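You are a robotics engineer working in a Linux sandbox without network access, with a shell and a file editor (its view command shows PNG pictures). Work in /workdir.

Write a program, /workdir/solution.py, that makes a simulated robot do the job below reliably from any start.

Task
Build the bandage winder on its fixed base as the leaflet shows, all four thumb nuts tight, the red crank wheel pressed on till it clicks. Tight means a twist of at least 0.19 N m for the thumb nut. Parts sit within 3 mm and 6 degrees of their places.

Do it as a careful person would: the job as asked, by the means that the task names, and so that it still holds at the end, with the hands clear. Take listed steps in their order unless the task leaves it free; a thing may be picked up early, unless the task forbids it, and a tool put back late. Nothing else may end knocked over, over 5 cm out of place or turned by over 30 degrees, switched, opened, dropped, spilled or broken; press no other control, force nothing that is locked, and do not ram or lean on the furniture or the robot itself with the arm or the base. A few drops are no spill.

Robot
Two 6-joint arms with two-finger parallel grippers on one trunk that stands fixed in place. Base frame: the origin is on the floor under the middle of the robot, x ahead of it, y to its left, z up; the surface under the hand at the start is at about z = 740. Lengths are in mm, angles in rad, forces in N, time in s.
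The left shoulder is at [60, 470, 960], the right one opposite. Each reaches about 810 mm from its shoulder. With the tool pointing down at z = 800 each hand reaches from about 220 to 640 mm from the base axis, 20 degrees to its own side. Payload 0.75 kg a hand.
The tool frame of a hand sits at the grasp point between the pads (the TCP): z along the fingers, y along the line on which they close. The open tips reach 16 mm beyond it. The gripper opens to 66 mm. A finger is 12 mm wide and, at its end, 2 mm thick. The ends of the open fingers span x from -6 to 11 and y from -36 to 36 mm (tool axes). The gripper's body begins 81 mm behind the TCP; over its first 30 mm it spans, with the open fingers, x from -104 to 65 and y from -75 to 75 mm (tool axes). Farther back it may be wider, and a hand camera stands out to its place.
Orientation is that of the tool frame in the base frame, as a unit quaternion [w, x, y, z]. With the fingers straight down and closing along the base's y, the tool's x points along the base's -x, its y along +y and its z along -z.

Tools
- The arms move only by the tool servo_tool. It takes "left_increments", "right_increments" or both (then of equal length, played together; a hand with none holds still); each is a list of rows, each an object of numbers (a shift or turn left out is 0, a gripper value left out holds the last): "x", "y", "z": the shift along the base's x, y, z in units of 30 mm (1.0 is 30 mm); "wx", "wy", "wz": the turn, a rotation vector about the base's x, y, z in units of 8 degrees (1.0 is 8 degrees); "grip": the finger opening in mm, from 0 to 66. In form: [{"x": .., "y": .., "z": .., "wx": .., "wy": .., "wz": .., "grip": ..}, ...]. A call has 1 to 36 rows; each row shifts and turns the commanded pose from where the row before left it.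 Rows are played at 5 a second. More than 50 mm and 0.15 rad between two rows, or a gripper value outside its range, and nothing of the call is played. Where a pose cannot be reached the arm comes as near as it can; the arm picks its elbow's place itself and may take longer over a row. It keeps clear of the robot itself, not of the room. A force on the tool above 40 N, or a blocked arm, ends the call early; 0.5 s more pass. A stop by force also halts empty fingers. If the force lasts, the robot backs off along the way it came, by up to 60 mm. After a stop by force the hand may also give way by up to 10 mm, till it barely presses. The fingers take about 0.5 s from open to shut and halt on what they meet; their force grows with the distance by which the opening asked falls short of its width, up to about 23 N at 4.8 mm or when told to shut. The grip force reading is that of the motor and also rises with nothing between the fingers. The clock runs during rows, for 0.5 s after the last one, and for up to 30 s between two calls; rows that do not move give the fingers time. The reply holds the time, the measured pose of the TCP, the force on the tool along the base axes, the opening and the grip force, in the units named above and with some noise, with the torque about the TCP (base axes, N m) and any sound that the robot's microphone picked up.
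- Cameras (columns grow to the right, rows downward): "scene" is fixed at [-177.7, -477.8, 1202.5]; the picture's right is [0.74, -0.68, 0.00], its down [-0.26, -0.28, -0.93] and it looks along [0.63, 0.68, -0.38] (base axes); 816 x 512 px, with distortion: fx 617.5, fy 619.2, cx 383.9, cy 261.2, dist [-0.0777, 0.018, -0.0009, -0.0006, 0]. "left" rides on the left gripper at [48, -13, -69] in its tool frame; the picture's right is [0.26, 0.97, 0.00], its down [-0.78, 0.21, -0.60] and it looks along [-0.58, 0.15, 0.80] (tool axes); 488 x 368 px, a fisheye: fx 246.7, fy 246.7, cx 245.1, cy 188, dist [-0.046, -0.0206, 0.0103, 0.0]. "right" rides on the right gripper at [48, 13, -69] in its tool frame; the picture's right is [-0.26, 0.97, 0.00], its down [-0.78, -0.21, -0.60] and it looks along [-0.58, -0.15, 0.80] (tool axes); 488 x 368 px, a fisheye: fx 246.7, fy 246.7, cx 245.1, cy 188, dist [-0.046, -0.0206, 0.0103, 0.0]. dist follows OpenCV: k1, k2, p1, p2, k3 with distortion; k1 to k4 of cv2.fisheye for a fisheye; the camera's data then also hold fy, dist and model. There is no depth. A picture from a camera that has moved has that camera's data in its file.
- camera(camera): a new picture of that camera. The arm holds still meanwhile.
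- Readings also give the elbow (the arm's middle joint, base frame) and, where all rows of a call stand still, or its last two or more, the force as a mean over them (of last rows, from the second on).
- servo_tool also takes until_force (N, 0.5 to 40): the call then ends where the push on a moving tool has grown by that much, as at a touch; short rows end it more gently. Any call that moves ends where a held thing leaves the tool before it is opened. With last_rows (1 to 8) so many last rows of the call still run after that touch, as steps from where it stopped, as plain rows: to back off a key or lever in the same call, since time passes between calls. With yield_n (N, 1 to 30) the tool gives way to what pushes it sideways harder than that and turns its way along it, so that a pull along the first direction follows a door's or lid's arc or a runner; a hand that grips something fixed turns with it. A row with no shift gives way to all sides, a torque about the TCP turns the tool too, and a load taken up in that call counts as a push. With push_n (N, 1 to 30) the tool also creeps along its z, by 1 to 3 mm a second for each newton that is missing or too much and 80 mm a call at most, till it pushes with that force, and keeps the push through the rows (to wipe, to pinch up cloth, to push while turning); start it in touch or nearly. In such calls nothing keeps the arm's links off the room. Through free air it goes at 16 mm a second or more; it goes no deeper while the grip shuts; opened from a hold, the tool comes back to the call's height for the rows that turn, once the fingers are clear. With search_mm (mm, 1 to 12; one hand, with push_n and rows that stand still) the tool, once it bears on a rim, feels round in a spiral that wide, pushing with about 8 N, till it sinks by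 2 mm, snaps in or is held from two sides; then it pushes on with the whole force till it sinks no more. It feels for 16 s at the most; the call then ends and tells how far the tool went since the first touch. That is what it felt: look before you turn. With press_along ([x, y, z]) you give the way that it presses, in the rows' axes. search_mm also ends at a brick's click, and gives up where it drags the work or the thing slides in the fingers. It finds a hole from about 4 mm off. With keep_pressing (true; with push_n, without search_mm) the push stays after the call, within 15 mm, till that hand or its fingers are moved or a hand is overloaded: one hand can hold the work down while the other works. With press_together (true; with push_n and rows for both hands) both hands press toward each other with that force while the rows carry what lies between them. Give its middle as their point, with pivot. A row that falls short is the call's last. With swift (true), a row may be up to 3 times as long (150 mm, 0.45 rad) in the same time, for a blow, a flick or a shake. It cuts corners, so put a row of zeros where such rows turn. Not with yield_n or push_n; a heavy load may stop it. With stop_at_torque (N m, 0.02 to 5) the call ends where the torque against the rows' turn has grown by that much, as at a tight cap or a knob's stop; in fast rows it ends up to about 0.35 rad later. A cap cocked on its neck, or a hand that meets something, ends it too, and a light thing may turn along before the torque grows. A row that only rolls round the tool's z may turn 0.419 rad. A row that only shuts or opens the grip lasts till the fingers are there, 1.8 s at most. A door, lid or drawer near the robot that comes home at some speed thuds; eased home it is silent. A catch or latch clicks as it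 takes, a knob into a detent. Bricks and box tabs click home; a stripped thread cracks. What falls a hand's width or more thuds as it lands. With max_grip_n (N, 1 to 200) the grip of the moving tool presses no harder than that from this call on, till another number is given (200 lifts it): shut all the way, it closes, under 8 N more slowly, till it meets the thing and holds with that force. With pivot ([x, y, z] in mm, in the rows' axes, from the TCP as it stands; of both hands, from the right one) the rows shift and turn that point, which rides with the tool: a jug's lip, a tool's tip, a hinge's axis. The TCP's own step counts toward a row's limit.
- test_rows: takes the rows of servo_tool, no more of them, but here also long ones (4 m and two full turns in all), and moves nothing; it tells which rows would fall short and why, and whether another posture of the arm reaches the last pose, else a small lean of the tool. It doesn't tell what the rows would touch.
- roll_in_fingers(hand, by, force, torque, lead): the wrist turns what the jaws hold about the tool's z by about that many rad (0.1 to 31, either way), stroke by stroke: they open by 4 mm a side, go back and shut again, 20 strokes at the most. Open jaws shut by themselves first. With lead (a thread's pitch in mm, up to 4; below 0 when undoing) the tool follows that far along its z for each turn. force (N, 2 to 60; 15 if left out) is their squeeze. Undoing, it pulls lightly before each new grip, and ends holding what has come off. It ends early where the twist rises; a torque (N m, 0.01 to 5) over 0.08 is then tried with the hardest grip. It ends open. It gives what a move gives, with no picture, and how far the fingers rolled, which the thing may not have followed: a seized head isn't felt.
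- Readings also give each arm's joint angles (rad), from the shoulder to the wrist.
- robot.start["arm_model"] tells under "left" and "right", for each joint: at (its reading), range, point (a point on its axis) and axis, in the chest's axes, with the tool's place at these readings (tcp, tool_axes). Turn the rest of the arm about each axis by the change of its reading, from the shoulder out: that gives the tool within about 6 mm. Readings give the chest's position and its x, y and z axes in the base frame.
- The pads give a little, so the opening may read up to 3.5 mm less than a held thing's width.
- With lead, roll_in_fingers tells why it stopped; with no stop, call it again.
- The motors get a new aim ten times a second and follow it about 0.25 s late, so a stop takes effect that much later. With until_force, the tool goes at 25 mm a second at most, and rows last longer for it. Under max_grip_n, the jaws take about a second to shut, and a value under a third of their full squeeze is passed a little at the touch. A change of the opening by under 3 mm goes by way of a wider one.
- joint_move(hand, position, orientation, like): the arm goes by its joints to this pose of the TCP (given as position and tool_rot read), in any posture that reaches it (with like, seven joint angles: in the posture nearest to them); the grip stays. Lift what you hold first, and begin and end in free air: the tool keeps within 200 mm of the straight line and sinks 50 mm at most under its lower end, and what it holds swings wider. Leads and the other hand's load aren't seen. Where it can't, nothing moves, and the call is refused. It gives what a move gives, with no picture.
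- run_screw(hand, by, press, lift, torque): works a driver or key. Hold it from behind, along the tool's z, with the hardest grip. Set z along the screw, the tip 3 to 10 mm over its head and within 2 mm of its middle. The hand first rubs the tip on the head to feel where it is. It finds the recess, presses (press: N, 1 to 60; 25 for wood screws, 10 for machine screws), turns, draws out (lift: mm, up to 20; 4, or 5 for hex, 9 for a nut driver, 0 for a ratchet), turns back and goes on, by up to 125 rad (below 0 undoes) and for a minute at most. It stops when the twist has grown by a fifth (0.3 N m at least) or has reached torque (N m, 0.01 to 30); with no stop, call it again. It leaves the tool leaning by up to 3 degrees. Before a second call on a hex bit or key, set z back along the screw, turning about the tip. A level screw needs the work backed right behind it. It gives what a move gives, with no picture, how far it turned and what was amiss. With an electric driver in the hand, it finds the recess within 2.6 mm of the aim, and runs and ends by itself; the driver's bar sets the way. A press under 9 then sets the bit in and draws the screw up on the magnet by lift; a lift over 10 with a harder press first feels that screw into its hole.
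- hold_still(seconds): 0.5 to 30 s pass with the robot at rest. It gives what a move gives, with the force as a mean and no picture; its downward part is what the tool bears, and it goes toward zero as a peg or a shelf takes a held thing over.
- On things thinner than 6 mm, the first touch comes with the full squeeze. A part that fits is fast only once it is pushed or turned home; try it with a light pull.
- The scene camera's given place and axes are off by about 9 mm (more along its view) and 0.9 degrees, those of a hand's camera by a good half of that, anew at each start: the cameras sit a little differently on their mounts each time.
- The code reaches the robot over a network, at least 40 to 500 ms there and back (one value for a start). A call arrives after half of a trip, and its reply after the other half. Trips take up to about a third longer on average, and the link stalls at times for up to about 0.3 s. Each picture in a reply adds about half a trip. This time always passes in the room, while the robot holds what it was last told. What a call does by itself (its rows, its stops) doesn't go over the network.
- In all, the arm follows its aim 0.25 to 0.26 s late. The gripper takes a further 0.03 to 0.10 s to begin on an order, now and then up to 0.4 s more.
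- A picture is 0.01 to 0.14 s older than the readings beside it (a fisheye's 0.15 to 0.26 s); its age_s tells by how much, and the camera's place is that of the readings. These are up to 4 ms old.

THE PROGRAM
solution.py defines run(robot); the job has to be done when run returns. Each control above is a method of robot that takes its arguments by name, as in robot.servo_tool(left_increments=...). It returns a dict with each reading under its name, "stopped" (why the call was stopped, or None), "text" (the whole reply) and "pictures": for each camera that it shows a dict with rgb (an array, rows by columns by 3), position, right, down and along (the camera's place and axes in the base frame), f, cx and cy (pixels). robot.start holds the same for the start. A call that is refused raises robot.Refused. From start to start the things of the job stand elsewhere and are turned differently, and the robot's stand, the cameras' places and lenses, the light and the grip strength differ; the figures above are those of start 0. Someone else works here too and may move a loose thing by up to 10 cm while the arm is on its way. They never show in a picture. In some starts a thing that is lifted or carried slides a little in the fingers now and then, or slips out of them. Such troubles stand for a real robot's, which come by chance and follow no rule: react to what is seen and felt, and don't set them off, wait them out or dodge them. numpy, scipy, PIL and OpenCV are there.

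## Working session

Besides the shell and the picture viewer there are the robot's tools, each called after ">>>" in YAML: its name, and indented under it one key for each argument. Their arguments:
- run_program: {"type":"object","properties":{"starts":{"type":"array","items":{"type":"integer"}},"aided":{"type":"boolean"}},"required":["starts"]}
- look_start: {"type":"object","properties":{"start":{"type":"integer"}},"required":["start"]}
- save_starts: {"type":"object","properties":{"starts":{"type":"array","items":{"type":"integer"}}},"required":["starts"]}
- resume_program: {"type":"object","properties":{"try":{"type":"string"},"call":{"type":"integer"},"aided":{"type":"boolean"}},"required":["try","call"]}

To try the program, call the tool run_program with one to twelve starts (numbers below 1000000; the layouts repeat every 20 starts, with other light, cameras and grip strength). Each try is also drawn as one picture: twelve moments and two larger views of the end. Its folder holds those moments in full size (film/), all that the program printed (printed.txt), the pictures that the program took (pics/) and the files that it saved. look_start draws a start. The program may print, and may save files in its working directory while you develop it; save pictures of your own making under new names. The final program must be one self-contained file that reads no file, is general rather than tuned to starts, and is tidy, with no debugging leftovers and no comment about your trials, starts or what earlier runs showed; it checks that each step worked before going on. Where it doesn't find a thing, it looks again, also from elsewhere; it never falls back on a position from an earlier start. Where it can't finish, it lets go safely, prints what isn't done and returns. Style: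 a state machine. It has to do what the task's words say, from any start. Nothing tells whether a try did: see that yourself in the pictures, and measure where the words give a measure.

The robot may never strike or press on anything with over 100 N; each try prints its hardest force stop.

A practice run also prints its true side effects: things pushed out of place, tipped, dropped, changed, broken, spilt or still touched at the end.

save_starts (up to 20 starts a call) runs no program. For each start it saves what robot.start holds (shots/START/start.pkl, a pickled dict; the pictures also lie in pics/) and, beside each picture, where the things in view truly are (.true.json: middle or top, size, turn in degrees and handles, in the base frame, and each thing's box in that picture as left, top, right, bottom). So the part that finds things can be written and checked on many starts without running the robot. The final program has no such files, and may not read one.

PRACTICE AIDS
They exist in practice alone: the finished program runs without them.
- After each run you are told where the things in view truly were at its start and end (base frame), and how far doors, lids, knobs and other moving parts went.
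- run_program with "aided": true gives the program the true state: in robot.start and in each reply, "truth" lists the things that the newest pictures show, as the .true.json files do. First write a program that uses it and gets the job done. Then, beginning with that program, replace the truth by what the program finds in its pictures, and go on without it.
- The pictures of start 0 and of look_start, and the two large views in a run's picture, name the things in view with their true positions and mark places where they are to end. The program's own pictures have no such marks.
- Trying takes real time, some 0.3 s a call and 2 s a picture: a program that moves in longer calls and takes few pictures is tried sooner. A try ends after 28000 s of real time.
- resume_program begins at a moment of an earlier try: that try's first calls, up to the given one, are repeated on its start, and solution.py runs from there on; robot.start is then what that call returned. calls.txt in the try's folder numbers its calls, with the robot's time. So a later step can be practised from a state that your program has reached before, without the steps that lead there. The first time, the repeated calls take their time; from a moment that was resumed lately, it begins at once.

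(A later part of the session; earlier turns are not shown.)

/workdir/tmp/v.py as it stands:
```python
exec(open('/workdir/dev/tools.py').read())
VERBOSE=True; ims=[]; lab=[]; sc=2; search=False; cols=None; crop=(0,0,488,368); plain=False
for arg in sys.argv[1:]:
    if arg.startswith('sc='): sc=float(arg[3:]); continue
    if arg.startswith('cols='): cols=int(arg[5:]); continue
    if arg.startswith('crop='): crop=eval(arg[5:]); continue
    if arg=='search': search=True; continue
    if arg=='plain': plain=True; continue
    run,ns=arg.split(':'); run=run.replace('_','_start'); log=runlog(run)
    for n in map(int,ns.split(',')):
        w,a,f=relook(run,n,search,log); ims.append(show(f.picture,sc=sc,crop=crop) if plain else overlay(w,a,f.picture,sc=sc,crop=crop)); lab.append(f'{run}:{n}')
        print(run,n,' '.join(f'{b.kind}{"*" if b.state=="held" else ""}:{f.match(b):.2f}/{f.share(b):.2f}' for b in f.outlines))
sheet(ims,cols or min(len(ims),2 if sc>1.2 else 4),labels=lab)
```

>>> run_program:
  starts: [0,1,2,3,4,5,6,7,8,9,10,11]
  aided: true

```text
start 0: the program ran to its end; ended at 715 s after 255 calls; force stops 0; side effects: none; picture: runs/018_start0/film.png
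truly, at the start (base frame, mm): winder cheek middle [579.0, 133.0, 768.0], turned 4.0 degrees; brass bearing middle [460.0, 528.0, 750.0], turned 5.0 degrees; clamp bar middle [458.0, -147.0, 746.0], turned -112.0 degrees; winder cheek middle [405.0, -42.0, 768.0], turned -77.0 degrees; brass bearing middle [625.0, 318.0, 750.0], turned 18.0 degrees; clamp bar middle [358.0, 37.0, 746.0], turned 95.0 degrees; guide roller middle [347.0, 379.0, 760.0], turned 3.0 degrees; guide roller middle [387.0, 382.0, 760.0], turned 3.0 degrees; guide roller middle [427.0, 384.0, 760.0], turned 3.0 degrees; winder spindle middle [468.0, 376.0, 761.0], turned 3.0 degrees; thumb nut middle [527.0, -19.0, 748.0], turned -173.0 degrees; thumb nut middle [497.0, 29.0, 748.0], turned -110.0 degrees; thumb nut middle [377.0, -239.0, 748.0], turned -173.0 degrees; thumb nut middle [496.0, -222.0, 748.0], turned -153.0 degrees; crank wheel middle [278.0, 433.0, 762.0], turned -98.0 degrees; round face mask middle [425.0, -335.0, 767.0], turned 90.0 degrees
truly, at the end (base frame, mm): winder cheek middle [440.0, 240.0, 786.0], turned -90.0 degrees; brass bearing middle [477.0, 240.0, 804.0], turned -90.0 degrees; clamp bar middle [458.0, -147.0, 746.0], turned -112.0 degrees; winder cheek middle [440.0, 100.0, 786.0], turned -90.0 degrees; brass bearing middle [477.0, 100.0, 804.0], turned 90.0 degrees; clamp bar middle [358.0, 37.0, 746.0], turned 95.0 degrees; guide roller middle [392.0, 169.0, 804.0], turned 0.0 degrees; guide roller middle [416.0, 171.0, 786.0], turned 0.0 degrees; guide roller middle [440.0, 169.0, 804.0], turned -180.0 degrees; winder spindle middle [468.0, 376.0, 761.0], turned 3.0 degrees; thumb nut middle [527.0, -19.0, 748.0], turned -173.0 degrees; thumb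 nut middle [497.0, 29.0, 748.0], turned -110.0 degrees; thumb nut middle [377.0, -239.0, 748.0], turned -173.0 degrees; thumb nut middle [496.0, -222.0, 748.0], turned -153.0 degrees; crank wheel middle [278.0, 433.0, 762.0], turned -98.0 degrees; tank seal middle [330.0, -430.0, 747.0], turned -90.0 degrees
Trouble in pick at 545: the spindle is not where it was
Trouble in choose at 637: no grasp reaches a spindle
Trouble in choose at 646: no grasp reaches a spindle
Trouble in choose at 653: no grasp reaches a spindle
Trouble in choose at 662: no grasp reaches a spindle
Trouble in choose at 671: no grasp reaches a spindle
Trouble in choose at 680: no grasp reaches a spindle
Trouble in choose at 688: no grasp reaches a spindle
Trouble in choose at 696: no grasp reaches a spindle
Trouble in choose at 704: no grasp reaches a spindle
Not done: spindle, left clamp bar, right clamp bar, far right nut, far left nut, near right nut, near left nut, crank wheel.

start 1: the program ran to its end; ended at 2694 s after 1006 calls; force stops 0; side effects: none; picture: runs/018_start1/film.png
truly, at the start (base frame, mm): winder cheek middle [523.0, -33.0, 768.0], turned 71.0 degrees; brass bearing middle [379.0, 291.0, 750.0], turned -46.0 degrees; clamp bar middle [491.0, -152.0, 746.0], turned -85.0 degrees; winder cheek middle [472.0, -98.0, 768.0], turned -86.0 degrees; brass bearing middle [733.0, 336.0, 750.0], turned -84.0 degrees; clamp bar middle [590.0, -260.0, 746.0], turned 57.0 degrees; guide roller middle [480.0, 333.0, 760.0], turned 11.0 degrees; guide roller middle [519.0, 341.0, 760.0], turned 11.0 degrees; guide roller middle [559.0, 348.0, 760.0], turned 11.0 degrees; winder spindle middle [600.0, 346.0, 761.0], turned 11.0 degrees; thumb nut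 middle [446.0, -293.0, 748.0], turned -47.0 degrees; thumb nut middle [474.0, -242.0, 748.0], turned 99.0 degrees; thumb nut middle [337.0, -153.0, 748.0], turned -103.0 degrees; thumb nut middle [322.0, 239.0, 748.0], turned 65.0 degrees; crank wheel middle [334.0, 491.0, 762.0], turned 118.0 degrees; solution cup middle [380.0, -385.0, 758.0], turned -90.0 degrees
truly, at the end (base frame, mm): winder cheek middle [490.0, 49.0, 786.0], turned -90.0 degrees; brass bearing middle [527.0, 190.0, 804.0], turned 90.0 degrees; clamp bar middle [490.0, 189.0, 820.0], turned -90.0 degrees; winder cheek middle [490.0, 191.0, 786.0], turned -90.0 degrees; brass bearing middle [528.0, 49.0, 804.0], turned -90.0 degrees; clamp bar middle [491.0, 49.0, 820.0], turned 90.0 degrees; guide roller middle [443.0, 119.0, 804.0], turned 0.0 degrees; guide roller middle [490.0, 122.0, 804.0], turned 0.0 degrees; guide roller middle [466.0, 118.0, 786.0], turned 0.0 degrees; winder spindle middle [528.0, 109.0, 807.0], turned 0.0 degrees; thumb nut middle [287.0, -9.0, 748.0], turned 57.0 degrees; thumb nut middle [420.0, 50.0, 834.0], turned -85.0 degrees; thumb nut middle [560.0, 50.0, 834.0], turned -18.0 degrees; crank wheel middle [334.0, 491.0, 762.0], turned 118.0 degrees; solution cup middle [380.0, -385.0, 758.0], turned -90.0 degrees; tank seal middle [380.0, -480.0, 747.0], turned -90.0 degrees
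Trouble in pick at 1993: the nut is not where it was
Trouble in search at 2007: no nut was found
Trouble in pick at 2153: the nut is not where it was
Trouble in search at 2168: no nut was found
Trouble in pick at 2324: the nut is not where it was
Trouble in search at 2337: no nut was found
Trouble in pick at 2494: the nut is not where it was
Trouble in search at 2509: no nut was found
Trouble in pick at 2676: the nut is not where it was
Not done: near left nut, crank wheel.

start 2: the program ran to its end; ended at 605 s after 233 calls; force stops 0; side effects: none; picture: runs/018_start2/film.png
truly, at the start (base frame, mm): winder cheek middle [295.0, 50.0, 768.0], turned -175.0 degrees; brass bearing middle [667.0, 287.0, 750.0], turned -175.0 degrees; clamp bar middle [599.0, -129.0, 746.0], turned -76.0 degrees; winder cheek middle [607.0, -314.0, 768.0], turned 98.0 degrees; brass bearing middle [284.0, 507.0, 750.0], turned 75.0 degrees; clamp bar middle [392.0, -240.0, 746.0], turned -74.0 degrees; guide roller middle [486.0, 339.0, 760.0], turned 4.0 degrees; guide roller middle [526.0, 342.0, 760.0], turned 4.0 degrees; guide roller middle [566.0, 345.0, 760.0], turned 4.0 degrees; winder spindle middle [607.0, 338.0, 761.0], turned 4.0 degrees; thumb nut middle [353.0, 21.0, 748.0], turned 82.0 degrees; thumb nut middle [631.0, -32.0, 748.0], turned 124.0 degrees; thumb nut middle [540.0, -63.0, 748.0], turned -17.0 degrees; thumb nut middle [344.0, -55.0, 748.0], turned -45.0 degrees; crank wheel middle [368.0, 241.0, 762.0], turned 32.0 degrees; notched rest middle [547.0, 343.0, 751.0], turned -86.0 degrees
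truly, at the end (base frame, mm): winder cheek middle [491.0, 190.0, 786.0], turned -90.0 degrees; brass bearing middle [667.0, 287.0, 750.0], turned -175.0 degrees; clamp bar middle [599.0, -129.0, 746.0], turned -76.0 degrees; winder cheek middle [607.0, -314.0, 768.0], turned 98.0 degrees; brass bearing middle [284.0, 507.0, 750.0], turned 75.0 degrees; clamp bar middle [392.0, -240.0, 746.0], turned -74.0 degrees; guide roller middle [486.0, 339.0, 760.0], turned 4.0 degrees; guide roller middle [526.0, 342.0, 760.0], turned 4.0 degrees; guide roller middle [566.0, 345.0, 760.0], turned 4.0 degrees; winder spindle middle [607.0, 338.0, 761.0], turned 4.0 degrees; thumb nut middle [353.0, 21.0, 748.0], turned 82.0 degrees; thumb nut middle [631.0, -32.0, 748.0], turned 124.0 degrees; thumb nut middle [540.0, -63.0, 748.0], turned -17.0 degrees; thumb nut middle [344.0, -55.0, 748.0], turned -45.0 degrees; crank wheel middle [368.0, 241.0, 762.0], turned 32.0 degrees; solution cup middle [380.0, -385.0, 758.0], turned -90.0 degrees
Trouble in pick at 137: the cheek is not where it was
Trouble in search at 148: no cheek was found
Trouble in pick at 226: the cheek is not where it was
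Trouble in search at 244: no cheek was found
Trouble in pick at 327: the cheek is not where it was
Trouble in search at 344: no cheek was found
Trouble in pick at 424: the cheek is not where it was
Trouble in search at 440: no cheek was found
Trouble in pick at 524: the cheek is not where it was
Trouble in search at 540: no cheek was found
Not done: right cheek, roller 1, roller 2, roller 3, left bearing, right bearing, spindle, left clamp bar, right clamp bar, far right nut, far left nut, near right nut, near left nut, crank wheel.

start 3: the program ran to its end; ended at 3323 s after 1364 calls; force stops 6, the hardest at 48 N; side effects: none; picture: runs/018_start3/film.png
truly, at the start (base frame, mm): winder cheek middle [582.0, 126.0, 768.0], turned -179.0 degrees; brass bearing middle [293.0, 140.0, 750.0], turned -139.0 degrees; clamp bar middle [453.0, -226.0, 746.0], turned -87.0 degrees; winder cheek middle [442.0, -151.0, 768.0], turned -107.0 degrees; brass bearing middle [402.0, -85.0, 750.0], turned 176.0 degrees; clamp bar middle [500.0, -282.0, 746.0], turned 84.0 degrees; guide roller middle [399.0, 315.0, 760.0], turned 0.0 degrees; guide roller middle [439.0, 315.0, 760.0], turned 0.0 degrees; guide roller middle [479.0, 315.0, 760.0], turned 0.0 degrees; winder spindle middle [519.0, 305.0, 761.0], turned 0.0 degrees; thumb nut middle [318.0, -103.0, 748.0], turned 166.0 degrees; thumb nut middle [434.0, -336.0, 748.0], turned 179.0 degrees; thumb nut middle [280.0, -236.0, 748.0], turned 44.0 degrees; thumb nut middle [332.0, -292.0, 748.0], turned -128.0 degrees; crank wheel middle [591.0, 310.0, 762.0], turned -2.0 degrees; notched rest middle [460.0, 315.0, 751.0], turned -90.0 degrees
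truly, at the end (base frame, mm): winder cheek middle [439.0, 140.0, 786.0], turned -90.0 degrees; brass bearing middle [476.0, 141.0, 804.0], turned 90.0 degrees; clamp bar middle [440.0, 1.0, 820.0], turned 90.0 degrees; winder cheek middle [439.0, 0.0, 786.0], turned -90.0 degrees; brass bearing middle [477.0, -1.0, 804.0], turned 90.0 degrees; clamp bar middle [440.0, 140.0, 820.0], turned -90.0 degrees; guide roller middle [416.0, 69.0, 786.0], turned 0.0 degrees; guide roller middle [392.0, 71.0, 804.0], turned 0.0 degrees; guide roller middle [440.0, 71.0, 804.0], turned 0.0 degrees; winder spindle middle [477.0, 61.0, 807.0], turned 0.0 degrees; thumb nut middle [510.0, 140.0, 834.0], turned -136.0 degrees; thumb nut middle [370.0, 0.0, 834.0], turned 64.0 degrees; thumb nut middle [510.0, 0.0, 834.0], turned -81.0 degrees; thumb nut middle [332.0, -292.0, 748.0], turned -128.0 degrees; crank wheel middle [591.0, 310.0, 762.0], turned -2.0 degrees; solution cup middle [330.0, -435.0, 758.0], turned -90.0 degrees
Trouble in insert at 929: the right arm was stopped: stopped in row 7 (right hand): the force on the tool passed its limit at 
Trouble in run_down at 1689: the left arm was stopped: stopped in row 4 (left hand): the force on the tool passed its limit at 40
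Trouble in run_down at 1781: the left arm was stopped: stopped in row 4 (left hand): the force on the tool passed its limit at 40
Trouble in run_down at 1855: the left arm was stopped: stopped in row 6 (left hand): the force on the tool passed its limit at 48
Trouble in run_down at 1931: the left arm was stopped: stopped in row 23 (left hand): the force on the tool passed its limit at 4
Trouble in run_down at 1990: the left arm was stopped: stopped in row 23 (left hand): the force on the tool passed its limit at 4
Trouble in pick at 2126: the nut is not where it was
Trouble in search at 2556: no nut was found
Trouble in pick at 2759: the nut is not where it was
Trouble in search at 2782: no nut was found
Trouble in pick at 2945: the nut is not where it was
Trouble in search at 2966: no nut was found
Trouble in pick at 3131: the nut is not where it was
Trouble in search at 3152: no nut was found
Trouble in pick at 3298: the nut is not where it was
Not done: near left nut, crank wheel.

start 4: the program ran to its end; ended at 2940 s after 1120 calls; force stops 1, the hardest at 56 N; side effects: none; picture: runs/018_start4/film.png
truly, at the start (base frame, mm): winder cheek middle [535.0, -59.0, 768.0], turned -104.0 degrees; brass bearing middle [369.0, 81.0, 750.0], turned 86.0 degrees; clamp bar middle [467.0, -141.0, 746.0], turned -97.0 degrees; winder cheek middle [636.0, -331.0, 768.0], turned -107.0 degrees; brass bearing middle [285.0, 116.0, 750.0], turned 141.0 degrees; clamp bar middle [320.0, -34.0, 746.0], turned -163.0 degrees; guide roller middle [493.0, 357.0, 760.0], turned -14.0 degrees; guide roller middle [532.0, 348.0, 760.0], turned -14.0 degrees; guide roller middle [571.0, 338.0, 760.0], turned -14.0 degrees; winder spindle middle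 [608.0, 319.0, 761.0], turned -14.0 degrees; thumb nut middle [313.0, -222.0, 748.0], turned -29.0 degrees; thumb nut middle [356.0, -375.0, 748.0], turned 43.0 degrees; thumb nut middle [405.0, -232.0, 748.0], turned -131.0 degrees; thumb nut middle [446.0, -337.0, 748.0], turned -23.0 degrees; crank wheel middle [317.0, 209.0, 762.0], turned 74.0 degrees; solution cup middle [380.0, -435.0, 758.0], turned -90.0 degrees
truly, at the end (base frame, mm): winder cheek middle [489.0, 0.0, 786.0], turned -90.0 degrees; brass bearing middle [526.0, -1.0, 804.0], turned 90.0 degrees; clamp bar middle [489.0, 0.0, 820.0], turned -90.0 degrees; winder cheek middle [489.0, 140.0, 786.0], turned -90.0 degrees; brass bearing middle [526.0, 140.0, 804.0], turned -90.0 degrees; clamp bar middle [490.0, 140.0, 820.0], turned -90.0 degrees; guide roller middle [466.0, 69.0, 786.0], turned 0.0 degrees; guide roller middle [489.0, 70.0, 804.0], turned 0.0 degrees; guide roller middle [442.0, 69.0, 804.0], turned 180.0 degrees; winder spindle middle [526.0, 59.0, 807.0], turned 180.0 degrees; thumb nut middle [560.0, 0.0, 834.0], turned 112.0 degrees; thumb nut middle [560.0, 140.0, 834.0], turned 123.0 degrees; thumb nut middle [405.0, -232.0, 748.0], turned -131.0 degrees; thumb nut middle [420.0, 0.0, 834.0], turned 166.0 degrees; crank wheel middle [317.0, 209.0, 762.0], turned 74.0 degrees; solution cup middle [380.0, -435.0, 758.0], turned -90.0 degrees
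Trouble in pick at 1284: the nut is not where it was
Trouble in pick at 1317: the nut is not where it was
Trouble in search at 2189: no nut was found
Trouble in pick at 2332: the nut is not where it was
Trouble in search at 2352: no nut was found
Trouble in search at 2440: the left arm was stopped: stopped in row 16 (left hand): the force on the tool passed its limit at 5
Trouble in pick at 2512: the nut is not where it was
Trouble in search at 2534: no nut was found
Trouble in pick at 2676: the nut is not where it was
Trouble in search at 2698: no nut was found
Trouble in pick at 2831: the nut is not where it was
Trouble in search at 2855: no nut was found
Not done: near left nut, crank wheel.

start 5: the program ran to its end; ended at 689 s after 273 calls; force stops 0; side effects: none; picture: runs/018_start5/film.png
truly, at the start (base frame, mm): winder cheek middle [519.0, 8.0, 768.0], turned 88.0 degrees; brass bearing middle [623.0, 250.0, 750.0], turned 14.0 degrees; clamp bar middle [517.0, -262.0, 746.0], turned -72.0 degrees; winder cheek middle [661.0, -158.0, 768.0], turned 95.0 degrees; brass bearing middle [295.0, 260.0, 750.0], turned 62.0 degrees; clamp bar middle [320.0, -240.0, 746.0], turned -152.0 degrees; guide roller middle [455.0, 370.0, 760.0], turned 2.0 degrees; guide roller middle [495.0, 371.0, 760.0], turned 2.0 degrees; guide roller middle [535.0, 372.0, 760.0], turned 2.0 degrees; winder spindle middle [576.0, 364.0, 761.0], turned 2.0 degrees; thumb nut middle [512.0, 260.0, 748.0], turned -63.0 degrees; thumb nut middle [399.0, -136.0, 748.0], turned 82.0 degrees; thumb nut middle [461.0, -147.0, 748.0], turned 75.0 degrees; thumb nut middle [497.0, -51.0, 748.0], turned -171.0 degrees; crank wheel middle [327.0, 80.0,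 762.0], turned -61.0 degrees; solution cup middle [380.0, -385.0, 758.0], turned -90.0 degrees
truly, at the end (base frame, mm): winder cheek middle [490.0, 49.0, 786.0], turned -90.0 degrees; brass bearing middle [623.0, 250.0, 750.0], turned 14.0 degrees; clamp bar middle [517.0, -262.0, 746.0], turned -72.0 degrees; winder cheek middle [491.0, 190.0, 786.0], turned -90.0 degrees; brass bearing middle [295.0, 260.0, 750.0], turned 62.0 degrees; clamp bar middle [320.0, -240.0, 746.0], turned -152.0 degrees; guide roller middle [466.0, 120.0, 786.0], turned 180.0 degrees; guide roller middle [491.0, 118.0, 804.0], turned 0.0 degrees; guide roller middle [443.0, 122.0, 804.0], turned 0.0 degrees; winder spindle middle [578.0, 363.0, 761.0], turned -179.0 degrees; thumb nut middle [399.0, -136.0, 748.0], turned 82.0 degrees; thumb nut middle [461.0, -147.0, 748.0], turned 75.0 degrees; thumb nut middle [497.0, -51.0, 748.0], turned -171.0 degrees; crank wheel middle [327.0, 80.0, 762.0], turned -61.0 degrees; solution cup middle [380.0, -385.0, 758.0], turned -90.0 degrees; tank seal middle [380.0, -480.0, 747.0], turned -90.0 degrees
Not done: roller 3, left bearing, right bearing, spindle, left clamp bar, right clamp bar, far right nut, far left nut, near right nut, near left nut, crank wheel.

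start 6: the program ran to its end; ended at 2671 s after 1073 calls; force stops 0; side effects: none; picture: runs/018_start6/film.png
truly, at the start (base frame, mm): winder cheek middle [387.0, -302.0, 768.0], turned -101.0 degrees; brass bearing middle [310.0, 202.0, 750.0], turned -175.0 degrees; clamp bar middle [569.0, -191.0, 746.0], turned -90.0 degrees; winder cheek middle [446.0, -47.0, 768.0], turned 111.0 degrees; brass bearing middle [617.0, 263.0, 750.0], turned -136.0 degrees; clamp bar middle [646.0, -51.0, 746.0], turned 157.0 degrees; guide roller middle [490.0, 387.0, 760.0], turned 17.0 degrees; guide roller middle [528.0, 399.0, 760.0], turned 17.0 degrees; guide roller middle [566.0, 411.0, 760.0], turned 17.0 degrees; winder spindle middle [608.0, 413.0, 761.0], turned 17.0 degrees; thumb nut middle [352.0, 103.0, 748.0], turned 95.0 degrees; thumb nut middle [519.0, -298.0, 748.0], turned -50.0 degrees; thumb nut middle [410.0, -129.0, 748.0], turned -162.0 degrees; thumb nut middle [323.0, -181.0, 748.0], turned 54.0 degrees; crank wheel middle [365.0, 424.0, 762.0], turned 95.0 degrees; notched rest middle [548.0, 405.0, 751.0], turned -73.0 degrees
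truly, at the end (base frame, mm): winder cheek middle [491.0, 50.0, 786.0], turned -90.0 degrees; brass bearing middle [527.0, 190.0, 804.0], turned -90.0 degrees; clamp bar middle [490.0, 189.0, 820.0], turned -90.0 degrees; winder cheek middle [490.0, 190.0, 786.0], turned -90.0 degrees; clamp bar middle [491.0, 49.0, 820.0], turned -90.0 degrees; guide roller middle [467.0, 120.0, 786.0], turned 0.0 degrees; guide roller middle [491.0, 119.0, 804.0], turned 0.0 degrees; guide roller middle [443.0, 119.0, 804.0], turned 0.0 degrees; winder spindle middle [528.0, 111.0, 807.0], turned 0.0 degrees; thumb nut middle [420.0, 190.0, 834.0], turned 151.0 degrees; thumb nut middle [560.0, 190.0, 834.0], turned -69.0 degrees; thumb nut middle [420.0, 50.0, 834.0], turned 17.0 degrees; crank wheel middle [528.0, 10.0, 807.0], turned -180.0 degrees; solution cup middle [380.0, -385.0, 758.0], turned -90.0 degrees; tank seal middle [380.0, -480.0, 747.0], turned -90.0 degrees; round face mask middle [475.0, -385.0, 767.0], turned 90.0 degrees
Trouble in pick at 484: the bearing is not where it was
The winder is built.

start 7: the program ran to its end; ended at 3338 s after 1421 calls; force stops 2, the hardest at 40 N; side effects: none; picture: runs/018_start7/film.png
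truly, at the start (base frame, mm): winder cheek middle [446.0, -76.0, 768.0], turned -96.0 degrees; brass bearing middle [288.0, 113.0, 750.0], turned 103.0 degrees; clamp bar middle [589.0, -2.0, 746.0], turned 95.0 degrees; winder cheek middle [597.0, -126.0, 768.0], turned -90.0 degrees; brass bearing middle [654.0, 206.0, 750.0], turned -123.0 degrees; clamp bar middle [456.0, -247.0, 746.0], turned 123.0 degrees; guide roller middle [494.0, 415.0, 760.0], turned -22.0 degrees; guide roller middle [532.0, 400.0, 760.0], turned -22.0 degrees; guide roller middle [569.0, 385.0, 760.0], turned -22.0 degrees; winder spindle middle [602.0, 361.0, 761.0], turned -22.0 degrees; thumb nut middle [642.0, 146.0, 748.0], turned 177.0 degrees; thumb nut middle [352.0, 93.0, 748.0], turned 176.0 degrees; thumb nut middle [285.0, -78.0, 748.0], turned 120.0 degrees; thumb nut middle [425.0, -147.0, 748.0], turned 74.0 degrees; crank wheel middle [309.0, 284.0, 762.0], turned 171.0 degrees; solution cup middle [380.0, -385.0, 758.0], turned -90.0 degrees
truly, at the end (base frame, mm): winder cheek middle [490.0, 190.0, 786.0], turned -90.0 degrees; brass bearing middle [528.0, 190.0, 804.0], turned 90.0 degrees; clamp bar middle [490.0, 51.0, 820.0], turned 90.0 degrees; winder cheek middle [490.0, 50.0, 786.0], turned -90.0 degrees; brass bearing middle [527.0, 49.0, 804.0], turned -90.0 degrees; clamp bar middle [490.0, 190.0, 820.0], turned 90.0 degrees; guide roller middle [490.0, 118.0, 804.0], turned 180.0 degrees; guide roller middle [442.0, 118.0, 804.0], turned 180.0 degrees; guide roller middle [466.0, 119.0, 786.0], turned 180.0 degrees; winder spindle middle [528.0, 108.0, 807.0], turned 0.0 degrees; thumb nut middle [560.0, 190.0, 834.0], turned -135.0 degrees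; thumb nut middle [352.0, 93.0, 748.0], turned 176.0 degrees; thumb nut middle [560.0, 50.0, 834.0], turned -155.0 degrees; thumb nut middle [420.0, 50.0, 834.0], turned 33.0 degrees; solution cup middle [380.0, -385.0, 758.0], turned -90.0 degrees; tank seal middle [380.0, -480.0, 747.0], turned -90.0 degrees
Trouble in insert at 916: the bar is not in the fingers as it should be
Trouble in pick at 970: the bar is not where it was
Trouble in insert at 1114: the left arm was stopped: stopped in row 7 (left hand): the force on the tool passed its limit at 40
Trouble in pick at 1656: the nut is not where it was
Trouble in pick at 1717: the nut is not where it was
Trouble in run_down at 1786: the left arm was stopped: stopped in row 4 (left hand): the force on the tool passed its limit at 40
Trouble in search at 2192: no nut was found
Trouble in pick at 2309: the nut is not where it was
Trouble in search at 2792: no nut was found
Trouble in pick at 2962: the nut is not where it was
Trouble in search at 2976: no nut was found
Trouble in pick at 3148: the nut is not where it was
Trouble in search at 3162: no nut was found
Not done: near left nut, crank wheel.

start 8: the program ran to its end; ended at 1241 s after 391 calls; force stops 0; side effects: none; picture: runs/018_start8/film.png
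truly, at the start (base frame, mm): winder cheek middle [509.0, -87.0, 768.0], turned -76.0 degrees; brass bearing middle [345.0, 300.0, 750.0], turned 17.0 degrees; clamp bar middle [687.0, 126.0, 746.0], turned 3.0 degrees; winder cheek middle [604.0, -161.0, 768.0], turned -104.0 degrees; brass bearing middle [464.0, 459.0, 750.0], turned 91.0 degrees; clamp bar middle [569.0, -325.0, 746.0], turned -115.0 degrees; guide roller middle [440.0, 350.0, 760.0], turned -8.0 degrees; guide roller middle [480.0, 345.0, 760.0], turned -8.0 degrees; guide roller middle [519.0, 339.0, 760.0], turned -8.0 degrees; winder spindle middle [557.0, 324.0, 761.0], turned -8.0 degrees; thumb nut middle [359.0, 96.0, 748.0], turned 105.0 degrees; thumb nut middle [356.0, 253.0, 748.0], turned 178.0 degrees; thumb nut middle [363.0, -23.0, 748.0], turned -13.0 degrees; thumb nut middle [415.0, -239.0, 748.0], turned -64.0 degrees; crank wheel middle [662.0, 264.0, 762.0], turned -123.0 degrees; notched rest middle [500.0, 342.0, 751.0], turned -98.0 degrees
truly, at the end (base frame, mm): winder cheek middle [512.0, -112.0, 748.0], turned 66.0 degrees; brass bearing middle [345.0, 300.0, 750.0], turned 17.0 degrees; clamp bar middle [687.0, 126.0, 746.0], turned 3.0 degrees; winder cheek middle [540.0, 141.0, 786.0], turned -90.0 degrees; brass bearing middle [464.0, 459.0, 750.0], turned 91.0 degrees; clamp bar middle [569.0, -325.0, 746.0], turned -115.0 degrees; guide roller middle [440.0, 350.0, 760.0], turned -8.0 degrees; guide roller middle [480.0, 345.0, 760.0], turned -8.0 degrees; guide roller middle [519.0, 339.0, 760.0], turned -8.0 degrees; winder spindle middle [557.0, 324.0, 761.0], turned -8.0 degrees; thumb nut middle [359.0, 96.0, 748.0], turned 105.0 degrees; thumb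 nut middle [356.0, 253.0, 748.0], turned 178.0 degrees; thumb nut middle [363.0, -23.0, 748.0], turned -13.0 degrees; thumb nut middle [415.0, -239.0, 748.0], turned -64.0 degrees; crank wheel middle [662.0, 264.0, 762.0], turned -123.0 degrees; solution cup middle [430.0, -435.0, 758.0], turned -90.0 degrees
Trouble in stop_over at 94: the right arm was stopped: stopped in row 1 (right hand): the held thing left the tool; the commande
Trouble in search at 230: no cheek was found
Trouble in search at 331: no cheek was found
Trouble in search at 433: no cheek was found
Trouble in search at 527: no cheek was found
Trouble in search at 638: no cheek was found
Trouble in search at 734: no cheek was found
Trouble in search at 849: no cheek was found
Trouble in search at 942: no cheek was found
Trouble in search at 1045: no cheek was found
Trouble in search at 1140: no cheek was found
Not done: right cheek, roller 1, roller 2, roller 3, left bearing, right bearing, spindle, left clamp bar, right clamp bar, far right nut, far left nut, near right nut, near left nut, crank wheel.

start 9: the program ran to its end; ended at 3032 s after 1098 calls; force stops 0; side effects: none; picture: runs/018_start9/film.png
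truly, at the start (base frame, mm): winder cheek middle [506.0, -96.0, 768.0], turned -106.0 degrees; brass bearing middle [359.0, 8.0, 750.0], turned -20.0 degrees; clamp bar middle [327.0, -143.0, 746.0], turned -166.0 degrees; winder cheek middle [580.0, -180.0, 768.0], turned -75.0 degrees; brass bearing middle [318.0, 450.0, 750.0], turned 149.0 degrees; clamp bar middle [442.0, -320.0, 746.0], turned 48.0 degrees; guide roller middle [321.0, 309.0, 760.0], turned 7.0 degrees; guide roller middle [361.0, 314.0, 760.0], turned 7.0 degrees; guide roller middle [400.0, 319.0, 760.0], turned 7.0 degrees; winder spindle middle [441.0, 314.0, 761.0], turned 7.0 degrees; thumb nut middle [371.0, 191.0, 748.0], turned 163.0 degrees; thumb nut middle [302.0, -6.0, 748.0], turned -73.0 degrees; thumb nut middle [318.0, -300.0, 748.0], turned 26.0 degrees; thumb nut middle [431.0, -176.0, 748.0], turned -153.0 degrees; crank wheel middle [398.0, 458.0, 762.0], turned -100.0 degrees; notched rest middle [381.0, 317.0, 751.0], turned -83.0 degrees
truly, at the end (base frame, mm): winder cheek middle [490.0, 1.0, 786.0], turned -90.0 degrees; clamp bar middle [490.0, 140.0, 820.0], turned -90.0 degrees; winder cheek middle [490.0, 140.0, 786.0], turned -90.0 degrees; clamp bar middle [491.0, 1.0, 820.0], turned 90.0 degrees; guide roller middle [443.0, 69.0, 804.0], turned 180.0 degrees; guide roller middle [466.0, 69.0, 786.0], turned 180.0 degrees; guide roller middle [490.0, 69.0, 804.0], turned 0.0 degrees; winder spindle middle [527.0, 59.0, 807.0], turned 0.0 degrees; thumb nut middle [420.0, 0.0, 834.0], turned -34.0 degrees; thumb nut middle [431.0, -176.0, 748.0], turned -153.0 degrees; crank wheel middle [398.0, 458.0, 762.0], turned -100.0 degrees; solution cup middle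 [380.0, -435.0, 758.0], turned -90.0 degrees; tank seal middle [380.0, -530.0, 747.0], turned -90.0 degrees; notched rest middle [378.0, 316.0, 751.0], turned -83.0 degrees; round face mask middle [475.0, -435.0, 767.0], turned 90.0 degrees; splash guard middle [475.0, -530.0, 756.0], turned -90.0 degrees
Trouble in pick at 532: the right arm was stopped: stopped in row 8 (right hand): the held thing left the tool; the commande
Trouble in pick at 2226: the nut is not where it was
Trouble in search at 2253: no nut was found
Trouble in pick at 2403: the nut is not where it was
Trouble in search at 2424: no nut was found
Trouble in pick at 2575: the nut is not where it was
Trouble in search at 2599: no nut was found
Trouble in pick at 2745: the nut is not where it was
Trouble in search at 2764: no nut was found
Trouble in pick at 2918: the nut is not where it was
Trouble in search at 2939: no nut was found
Not done: near left nut, crank wheel.

start 10: the program ran to its end; ended at 2507 s after 977 calls; force stops 7, the hardest at 58 N; side effects: none; picture: runs/018_start10/film.png
truly, at the start (base frame, mm): winder cheek middle [552.0, -76.0, 768.0], turned -102.0 degrees; brass bearing middle [401.0, 291.0, 750.0], turned -3.0 degrees; clamp bar middle [501.0, -172.0, 746.0], turned 67.0 degrees; winder cheek middle [269.0, 58.0, 768.0], turned 33.0 degrees; brass bearing middle [372.0, 380.0, 750.0], turned -122.0 degrees; clamp bar middle [568.0, -296.0, 746.0], turned 130.0 degrees; guide roller middle [462.0, 332.0, 760.0], turned 2.0 degrees; guide roller middle [502.0, 333.0, 760.0], turned 2.0 degrees; guide roller middle [542.0, 334.0, 760.0], turned 2.0 degrees; winder spindle middle [582.0, 325.0, 761.0], turned 2.0 degrees; thumb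 nut middle [335.0, -200.0, 748.0], turned 148.0 degrees; thumb nut middle [317.0, 190.0, 748.0], turned 29.0 degrees; thumb nut middle [421.0, -277.0, 748.0], turned -125.0 degrees; thumb nut middle [356.0, -303.0, 748.0], turned 147.0 degrees; crank wheel middle [267.0, 360.0, 762.0], turned 112.0 degrees; notched rest middle [523.0, 334.0, 751.0], turned -88.0 degrees
truly, at the end (base frame, mm): winder cheek middle [439.0, 0.0, 786.0], turned -90.0 degrees; brass bearing middle [477.0, 0.0, 804.0], turned 90.0 degrees; clamp bar middle [440.0, 140.0, 820.0], turned -90.0 degrees; winder cheek middle [439.0, 140.0, 786.0], turned -90.0 degrees; brass bearing middle [476.0, 141.0, 804.0], turned -90.0 degrees; clamp bar middle [439.0, 0.0, 820.0], turned 90.0 degrees; guide roller middle [416.0, 70.0, 786.0], turned 0.0 degrees; guide roller middle [392.0, 70.0, 804.0], turned 0.0 degrees; guide roller middle [439.0, 70.0, 804.0], turned 0.0 degrees; winder spindle middle [477.0, 60.0, 807.0], turned 0.0 degrees; thumb nut middle [335.0, -200.0, 748.0], turned 148.0 degrees; thumb nut middle [510.0, 0.0, 834.0], turned 102.0 degrees; thumb nut middle [370.0, 0.0, 834.0], turned 88.0 degrees; thumb nut middle [510.0, 140.0, 834.0], turned -126.0 degrees; crank wheel middle [267.0, 360.0, 762.0], turned 112.0 degrees; solution cup middle [330.0, -435.0, 758.0], turned -90.0 degrees
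Trouble in pick at 1442: the nut is not where it was
Trouble in run_down at 2008: the fingers missed the near right nut
Trouble in search at 2297: no nut was found
Trouble in search at 2436: the left arm was stopped: stopped in row 15 (left hand): the force on the tool passed its limit at 4
Trouble in search at 2444: the left arm was stopped: stopped in row 8 (left hand): the arm was blocked (hand on something outsi
Trouble in search at 2452: the left arm was stopped: stopped in row 12 (left hand): the force on the tool passed its limit at 5
Trouble in search at 2460: the left arm was stopped: stopped in row 4 (left hand): the force on the tool passed its limit at 40
Trouble in search at 2468: the left arm was stopped: stopped in row 7 (left hand): the force on the tool passed its limit at 40
Trouble in search at 2475: the left arm was stopped: stopped in row 9 (left hand): the arm was blocked (hand on something outsi
Trouble in search at 2483: the left arm was stopped: stopped in row 8 (left hand): the force on the tool passed its limit at 53
Trouble in search at 2491: the left arm was stopped: stopped in row 5 (left hand): the force on the tool passed its limit at 40
Trouble in search at 2498: the left arm was stopped: stopped in row 7 (left hand): the force on the tool passed its limit at 40
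Not done: near left nut, crank wheel.

start 11: the program ran to its end; ended at 2843 s after 1129 calls; force stops 0; side effects: none; picture: runs/018_start11/film.png
truly, at the start (base frame, mm): winder cheek middle [570.0, -16.0, 768.0], turned 83.0 degrees; brass bearing middle [287.0, 217.0, 750.0], turned -172.0 degrees; clamp bar middle [526.0, -171.0, 746.0], turned 72.0 degrees; winder cheek middle [445.0, -92.0, 768.0], turned -90.0 degrees; brass bearing middle [312.0, 96.0, 750.0], turned -11.0 degrees; clamp bar middle [354.0, -260.0, 746.0], turned 97.0 degrees; guide roller middle [467.0, 322.0, 760.0], turned 20.0 degrees; guide roller middle [505.0, 336.0, 760.0], turned 20.0 degrees; guide roller middle [542.0, 350.0, 760.0], turned 20.0 degrees; winder spindle middle [583.0, 354.0, 761.0], turned 20.0 degrees; thumb nut middle [324.0, 39.0, 748.0], turned -39.0 degrees; thumb nut middle [384.0, -180.0, 748.0], turned 23.0 degrees; thumb nut middle [544.0, -258.0, 748.0], turned -48.0 degrees; thumb nut middle [330.0, -103.0, 748.0], turned 25.0 degrees; crank wheel middle [529.0, 498.0, 762.0], turned 97.0 degrees; notched rest middle [524.0, 343.0, 751.0], turned -70.0 degrees
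truly, at the end (base frame, mm): winder cheek middle [489.0, 50.0, 786.0], turned -90.0 degrees; brass bearing middle [527.0, 49.0, 804.0], turned 90.0 degrees; clamp bar middle [491.0, 190.0, 820.0], turned 90.0 degrees; winder cheek middle [490.0, 190.0, 786.0], turned -90.0 degrees; clamp bar middle [491.0, 49.0, 820.0], turned 90.0 degrees; guide roller middle [466.0, 119.0, 786.0], turned 0.0 degrees; guide roller middle [442.0, 119.0, 804.0], turned 0.0 degrees; guide roller middle [490.0, 120.0, 804.0], turned 0.0 degrees; winder spindle middle [527.0, 109.0, 807.0], turned 0.0 degrees; thumb nut middle [560.0, 50.0, 834.0], turned -70.0 degrees; thumb nut middle [420.0, 50.0, 834.0], turned 17.0 degrees; thumb nut middle [297.0, -13.0, 748.0], turned -87.0 degrees; crank wheel middle [529.0, 498.0, 762.0], turned 97.0 degrees; solution cup middle [380.0, -385.0, 758.0], turned -90.0 degrees; tank seal middle [380.0, -480.0, 747.0], turned -90.0 degrees; round face mask middle [475.0, -385.0, 767.0], turned 90.0 degrees
Trouble in carry at 804: the left arm was stopped: stopped in row 8 (left hand): the held thing left the tool; the commanded 
Trouble in pick at 1577: the nut is not where it was
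Trouble in pick at 2108: the nut is not where it was
Trouble in search at 2121: no nut was found
Trouble in pick at 2290: the nut is not where it was
Trouble in search at 2305: no nut was found
Trouble in pick at 2458: the nut is not where it was
Trouble in search at 2472: no nut was found
Trouble in pick at 2642: the nut is not where it was
Trouble in search at 2657: no nut was found
Trouble in pick at 2823: the nut is not where it was
Not done: near left nut, crank wheel.
```

```bash
cd /workdir; for s in 1 3 4 7 9 10 11; do echo == $s; grep -E "route.*nut|TROUBLE|seen (unseen|loose).*" runs/018_start$s/notes.txt | grep -A1 -E "route.*nut" | grep -E "route|unseen" | tail -4 | cut -c1-130; done; grep -h "^\[[0-9]*\] unseen" runs/018_start*/notes.txt
```

```text
== 1
[948] route near left nut 1.23 left True False [293.76  -9.03 761.  ] [ 0.  0. -1.]
[951]   seen unseen [-61.96  19.04   0.     0.     0.    -0.25]
[1003] route near left nut 1.23 left True False [293.88  -8.72 761.  ] [ 0. -0. -1.]
[1005]   seen unseen [-62.08  18.7    0.     0.     0.     0.24]
== 3
[1307] route near left nut 3.6 right False False [ 332.35 -290.87  761.  ] [ 0.  0. -1.]
[1309]   seen unseen [-0.11  0.15  0.    0.    0.    0.29]
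[1358] route near left nut 3.6 right False False [ 332.48 -290.7   761.  ] [ 0.  0. -1.]
[1360]   seen unseen [-0.08  0.27  0.    0.    0.    0.06]
== 4
[1043] route near left nut 3.55 right False False [ 414.03 -231.43  761.  ] [ 0.  0. -1.]
[1045]   seen unseen [-0.26 -0.22  0.    0.    0.   -0.97]
[1088] route near left nut 3.55 right False False [ 413.87 -231.68  761.  ] [ 0.  0. -1.]
[1090]   seen unseen [ 0.02 -0.    0.    0.    0.   -0.56]
== 7
[1312]   seen unseen [-7.77 13.7   0.    0.    0.   -0.33]
[1364] route near left nut 1.1 left True False [347.43  91.67 761.  ] [ 0. -0. -1.]
[1367]   seen unseen [-5.68 21.7   0.    0.    0.   -0.44]
[1419] route near left nut 1.1 left True False [347.32  92.15 761.  ] [ 0. -0. -1.]
== 9
[1015] route near left nut 3.56 right False False [ 433.6  -177.36  761.  ] [ 0. -0. -1.]
[1017]   seen unseen [ 0.22 -0.25  0.    0.    0.   -0.38]
[1066] route near left nut 3.56 right False False [ 433.89 -177.57  761.  ] [ 0. -0. -1.]
[1068]   seen unseen [ 0.07 -0.09  0.    0.    0.   -0.81]
== 10
[518]   seen unseen [-0.23  0.13  0.    0.    0.   -1.53]
[521] route far left nut 3.59 right False False [ 367.39 -295.59  761.  ] [ 0.  0. -1.]
[536] route far left nut 1.09 left True False [292.74  -9.07 760.9 ] [ 0.  0. -1.]
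[752] route near right nut 1.43 right True False [ 432.06 -269.79  761.  ] [ 0. -0. -1.]
== 11
[1070] route near left nut 1.05 left True False [295.96  -9.54 761.  ] [ 0. -0. -1.]
[1073]   seen unseen [-66.16  13.53   0.     0.     0.     0.01]
[1126] route near left nut 1.05 left True False [296.08  -8.87 761.  ] [ 0. -0. -1.]
[1128]   seen unseen [-66.28  14.86   0.     0.     0.     0.12]
[22] unseen [] [443.5  168.78]
[22] unseen [] [494.95 118.81]
[22] unseen [] [444.27  80.19]
[22] unseen [] [484.8  122.52]
[22] unseen [] [489.27 120.11]
[22] unseen [] [435.35  71.6 ]
[22] unseen [] [493.11  72.48]
[22] unseen [] [487.88 119.04]
[22] unseen [] [489.42 121.33]
[22] unseen [] [480.51 120.16]
[22] unseen [] [533.22  65.95]
[22] unseen [] [488.25  68.1 ]
```

```bash
cd /workdir && awk '{n=substr($1,2,length($1)-2)+0; if(n>=800&&n<=900) print}' runs/018_start1/notes.txt | cut -c1-140 | head -70
```

```text
[800] STATE pick near left nut 1993 384
[802] identify nut [0.82] 0.82 [290.  -9.] 1.0 0.0
[802] identify nut [0.01] 0.01 [256.  -4.] 1.0 -0.83
[802] identify nut [0.21] 0.21 [232.  11.] 1.0 -0.57
[802]   seen unseen [-62.12  20.37   0.1    0.     0.    -0.11]
[802] TROUBLE the nut is not where it was
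[802] STATE recover near left nut 2000 387
[805] identify nut [0.03] 0.03 [232. 204.] 1.0 -0.05
[805] identify nut [0.12] 0.12 [232. 141.] 1.0 0.08
[805] STATE choose near left nut 2007 390
[805] STATE search near left nut 2007 391
[808] identify nut [0.0] 0.0 [194. 412.] 1.0 -0.46
[808] identify nut [0.14] 0.14 [202. 151.] 1.0 -0.53
[811] identify nut [0.23] 0.23 [198. 282.] 1.0 -0.91
[811] identify nut [0.21] 0.21 [228. 307.] 1.0 -0.47
[813] identify nut [0.05] 0.05 [238. 126.] 0.66 0.08
[813] identify nut [0.27] 0.27 [234.  43.] 0.51 0.4
[816] identify nut [0.31] 0.31 [234.  44.] 0.75 0.02
[816] identify nut [0.03] 0.03 [198. 201.] 0.94 0.0
[821] identify nut [0.05] 0.05 [237. 536.] 1.0 -0.06
[821] identify nut [0.06] 0.06 [236. 568.] 1.0 -0.19
[830] identify nut [0.09] 0.09 [ 231. -206.] 0.98 0.08
[830] identify nut [0.31] 0.31 [ 233. -174.] 0.73 -0.2
[838] TROUBLE no nut was found
[838] STATE recover near left nut 2123 418
[841] STATE choose near left nut 2128 420
[841] STATE search near left nut 2128 420
[843] identify nut [0.08] 0.08 [193. -96.] 1.0 -1.0
[843] identify nut [0.03] 0.03 [189. -62.] 1.0 -0.99
[843] identify nut [0.17] 0.17 [ 193. -124.] 1.0 -0.54
[846] identify nut [0.89] 0.89 [290.  -9.] 1.0 0.89
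[846] STATE choose near left nut 2145 422
[846] route near left nut 1.06 left True False [293.78  -9.06 761.  ] [ 0.  0. -1.]
[847] STATE pick near left nut 2153 424
[849] identify nut [0.73] 0.73 [290.  -9.] 1.0 0.01
[849] identify nut [0.01] 0.01 [256.  -4.] 1.0 -0.77
[849] identify nut [0.25] 0.25 [231.   9.] 1.0 -0.57
[849]   seen unseen [-61.98  19.08   0.     0.     0.    -0.35]
[849] TROUBLE the nut is not where it was
[849] STATE recover near left nut 2160 428
[852] identify nut [0.03] 0.03 [231. 204.] 1.0 -0.06
[852] identify nut [0.21] 0.21 [232. -35.] 0.8 -0.2
[852] STATE choose near left nut 2168 432
[852] STATE search near left nut 2168 433
[854] identify nut [0.01] 0.01 [192. 288.] 1.0 -0.88
[854] identify nut [0.07] 0.07 [227. 288.] 1.0 -0.37
[858] identify nut [0.2] 0.2 [233.  11.] 1.0 -0.05
[858] identify nut [0.01] 0.01 [232. 258.] 1.0 -0.18
[860] identify nut [0.27] 0.27 [234.  43.] 0.8 -0.04
[860] identify nut [0.04] 0.04 [196. 201.] 0.95 -0.04
[863] identify nut [0.12] 0.12 [238. 128.] 0.67 0.17
[863] identify nut [0.36] 0.36 [234.  44.] 0.52 0.35
[866] identify nut [0.14] 0.14 [ 231. -207.] 0.97 0.17
[866] identify nut [0.27] 0.27 [ 233. -173.] 0.7 -0.13
[879] identify nut [0.02] 0.02 [238. 529.] 1.0 -0.08
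[879] identify nut [0.04] 0.04 [236. 562.] 1.0 -0.13
[879] identify nut [0.06] 0.06 [239. 323.] 0.54 0.19
[883] TROUBLE no nut was found
[883] STATE recover near left nut 2283 463
[886] STATE choose near left nut 2288 465
[886] STATE search near left nut 2288 465
[888] identify nut [0.17] 0.17 [221. 222.] 0.98 -0.52
[888] identify nut [0.01] 0.01 [190. 230.] 1.0 -0.64
[888] identify nut [0.11] 0.11 [181. 197.] 0.69 -0.62
[891] identify nut [0.3] 0.3 [192. 336.] 1.0 -0.52
[891] identify nut [0.24] 0.24 [221. 327.] 1.0 -0.67
[891] identify nut [0.34] 0.34 [192. 306.] 1.0 -0.98
[893] identify nut [0.11] 0.11 [234. 504.] 1.0 -0.09
[893] identify nut [0.04] 0.04 [235. 536.] 1.0 -0.23
[893] identify nut [0.42] 0.42 [234. 290.] 0.52 0.23
```

```bash
cd /workdir && export OMP_NUM_THREADS=1; grep -B1 "  seen" runs/018_start1/notes.txt | grep "identify nut" | head -12; grep -A2 "STATE pick.*nut" runs/018_start9/notes.txt | grep "identify nut" | head; python tmp/v.py sc=1.5 crop=100,0,400,250 cols=4 plain 018_1:802,846 018_9:1017 018_3:1309
```

```text
[323] identify nut [0.94] 0.94 [326. 239.] 1.0 0.86
[487] identify nut [0.67] 0.67 [ 340. -154.] 1.0 0.92
[625] identify nut [0.91] 0.91 [ 477. -244.] 1.0 0.83
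[786] identify nut [0.87] 0.87 [ 449. -295.] 1.0 0.97
[802] identify nut [0.21] 0.21 [232.  11.] 1.0 -0.57
[849] identify nut [0.25] 0.25 [231.   9.] 1.0 -0.57
[899] identify nut [0.23] 0.23 [230.  15.] 1.0 -0.52
[951] identify nut [0.26] 0.26 [231.   9.] 1.0 -0.54
[1005] identify nut [0.29] 0.29 [232.   9.] 1.0 -0.61
[319] identify nut [0.8] 0.8 [300.  -9.] 1.0 0.92
[579] identify nut [0.93] 0.93 [370. 190.] 1.0 0.88
[728] identify nut [0.9] 0.9 [ 317. -302.] 1.0 0.72
[864] identify nut [0.92] 0.92 [ 430. -178.] 1.0 -0.07
[915] identify nut [0.9] 0.9 [ 430. -178.] 1.0 -0.16
[966] identify nut [0.9] 0.9 [ 430. -178.] 1.0 -0.03
[1017] identify nut [0.94] 0.94 [ 430. -178.] 1.0 -0.23
[1068] identify nut [0.94] 0.94 [ 430. -178.] 1.0 -0.2
018_start1 802 plate:0.71/0.53 cheek:0.80/0.77 roller:0.89/0.79 roller:1.00/1.00 spindle:0.79/0.74 bar:0.78/0.77 nut:0.42/0.56 nut:0.73/0.74 nut:0.85/0.84
018_start1 846 plate:0.76/0.77 rack:0.53/0.39 cheek:0.65/0.60 roller:0.67/0.80 bar:0.80/0.59 wheel:0.81/0.53
018_start9 1017 plate:0.79/0.78 cheek:0.81/0.84 nut:0.96/0.96
018_start3 1309 nut:0.91/0.90
```

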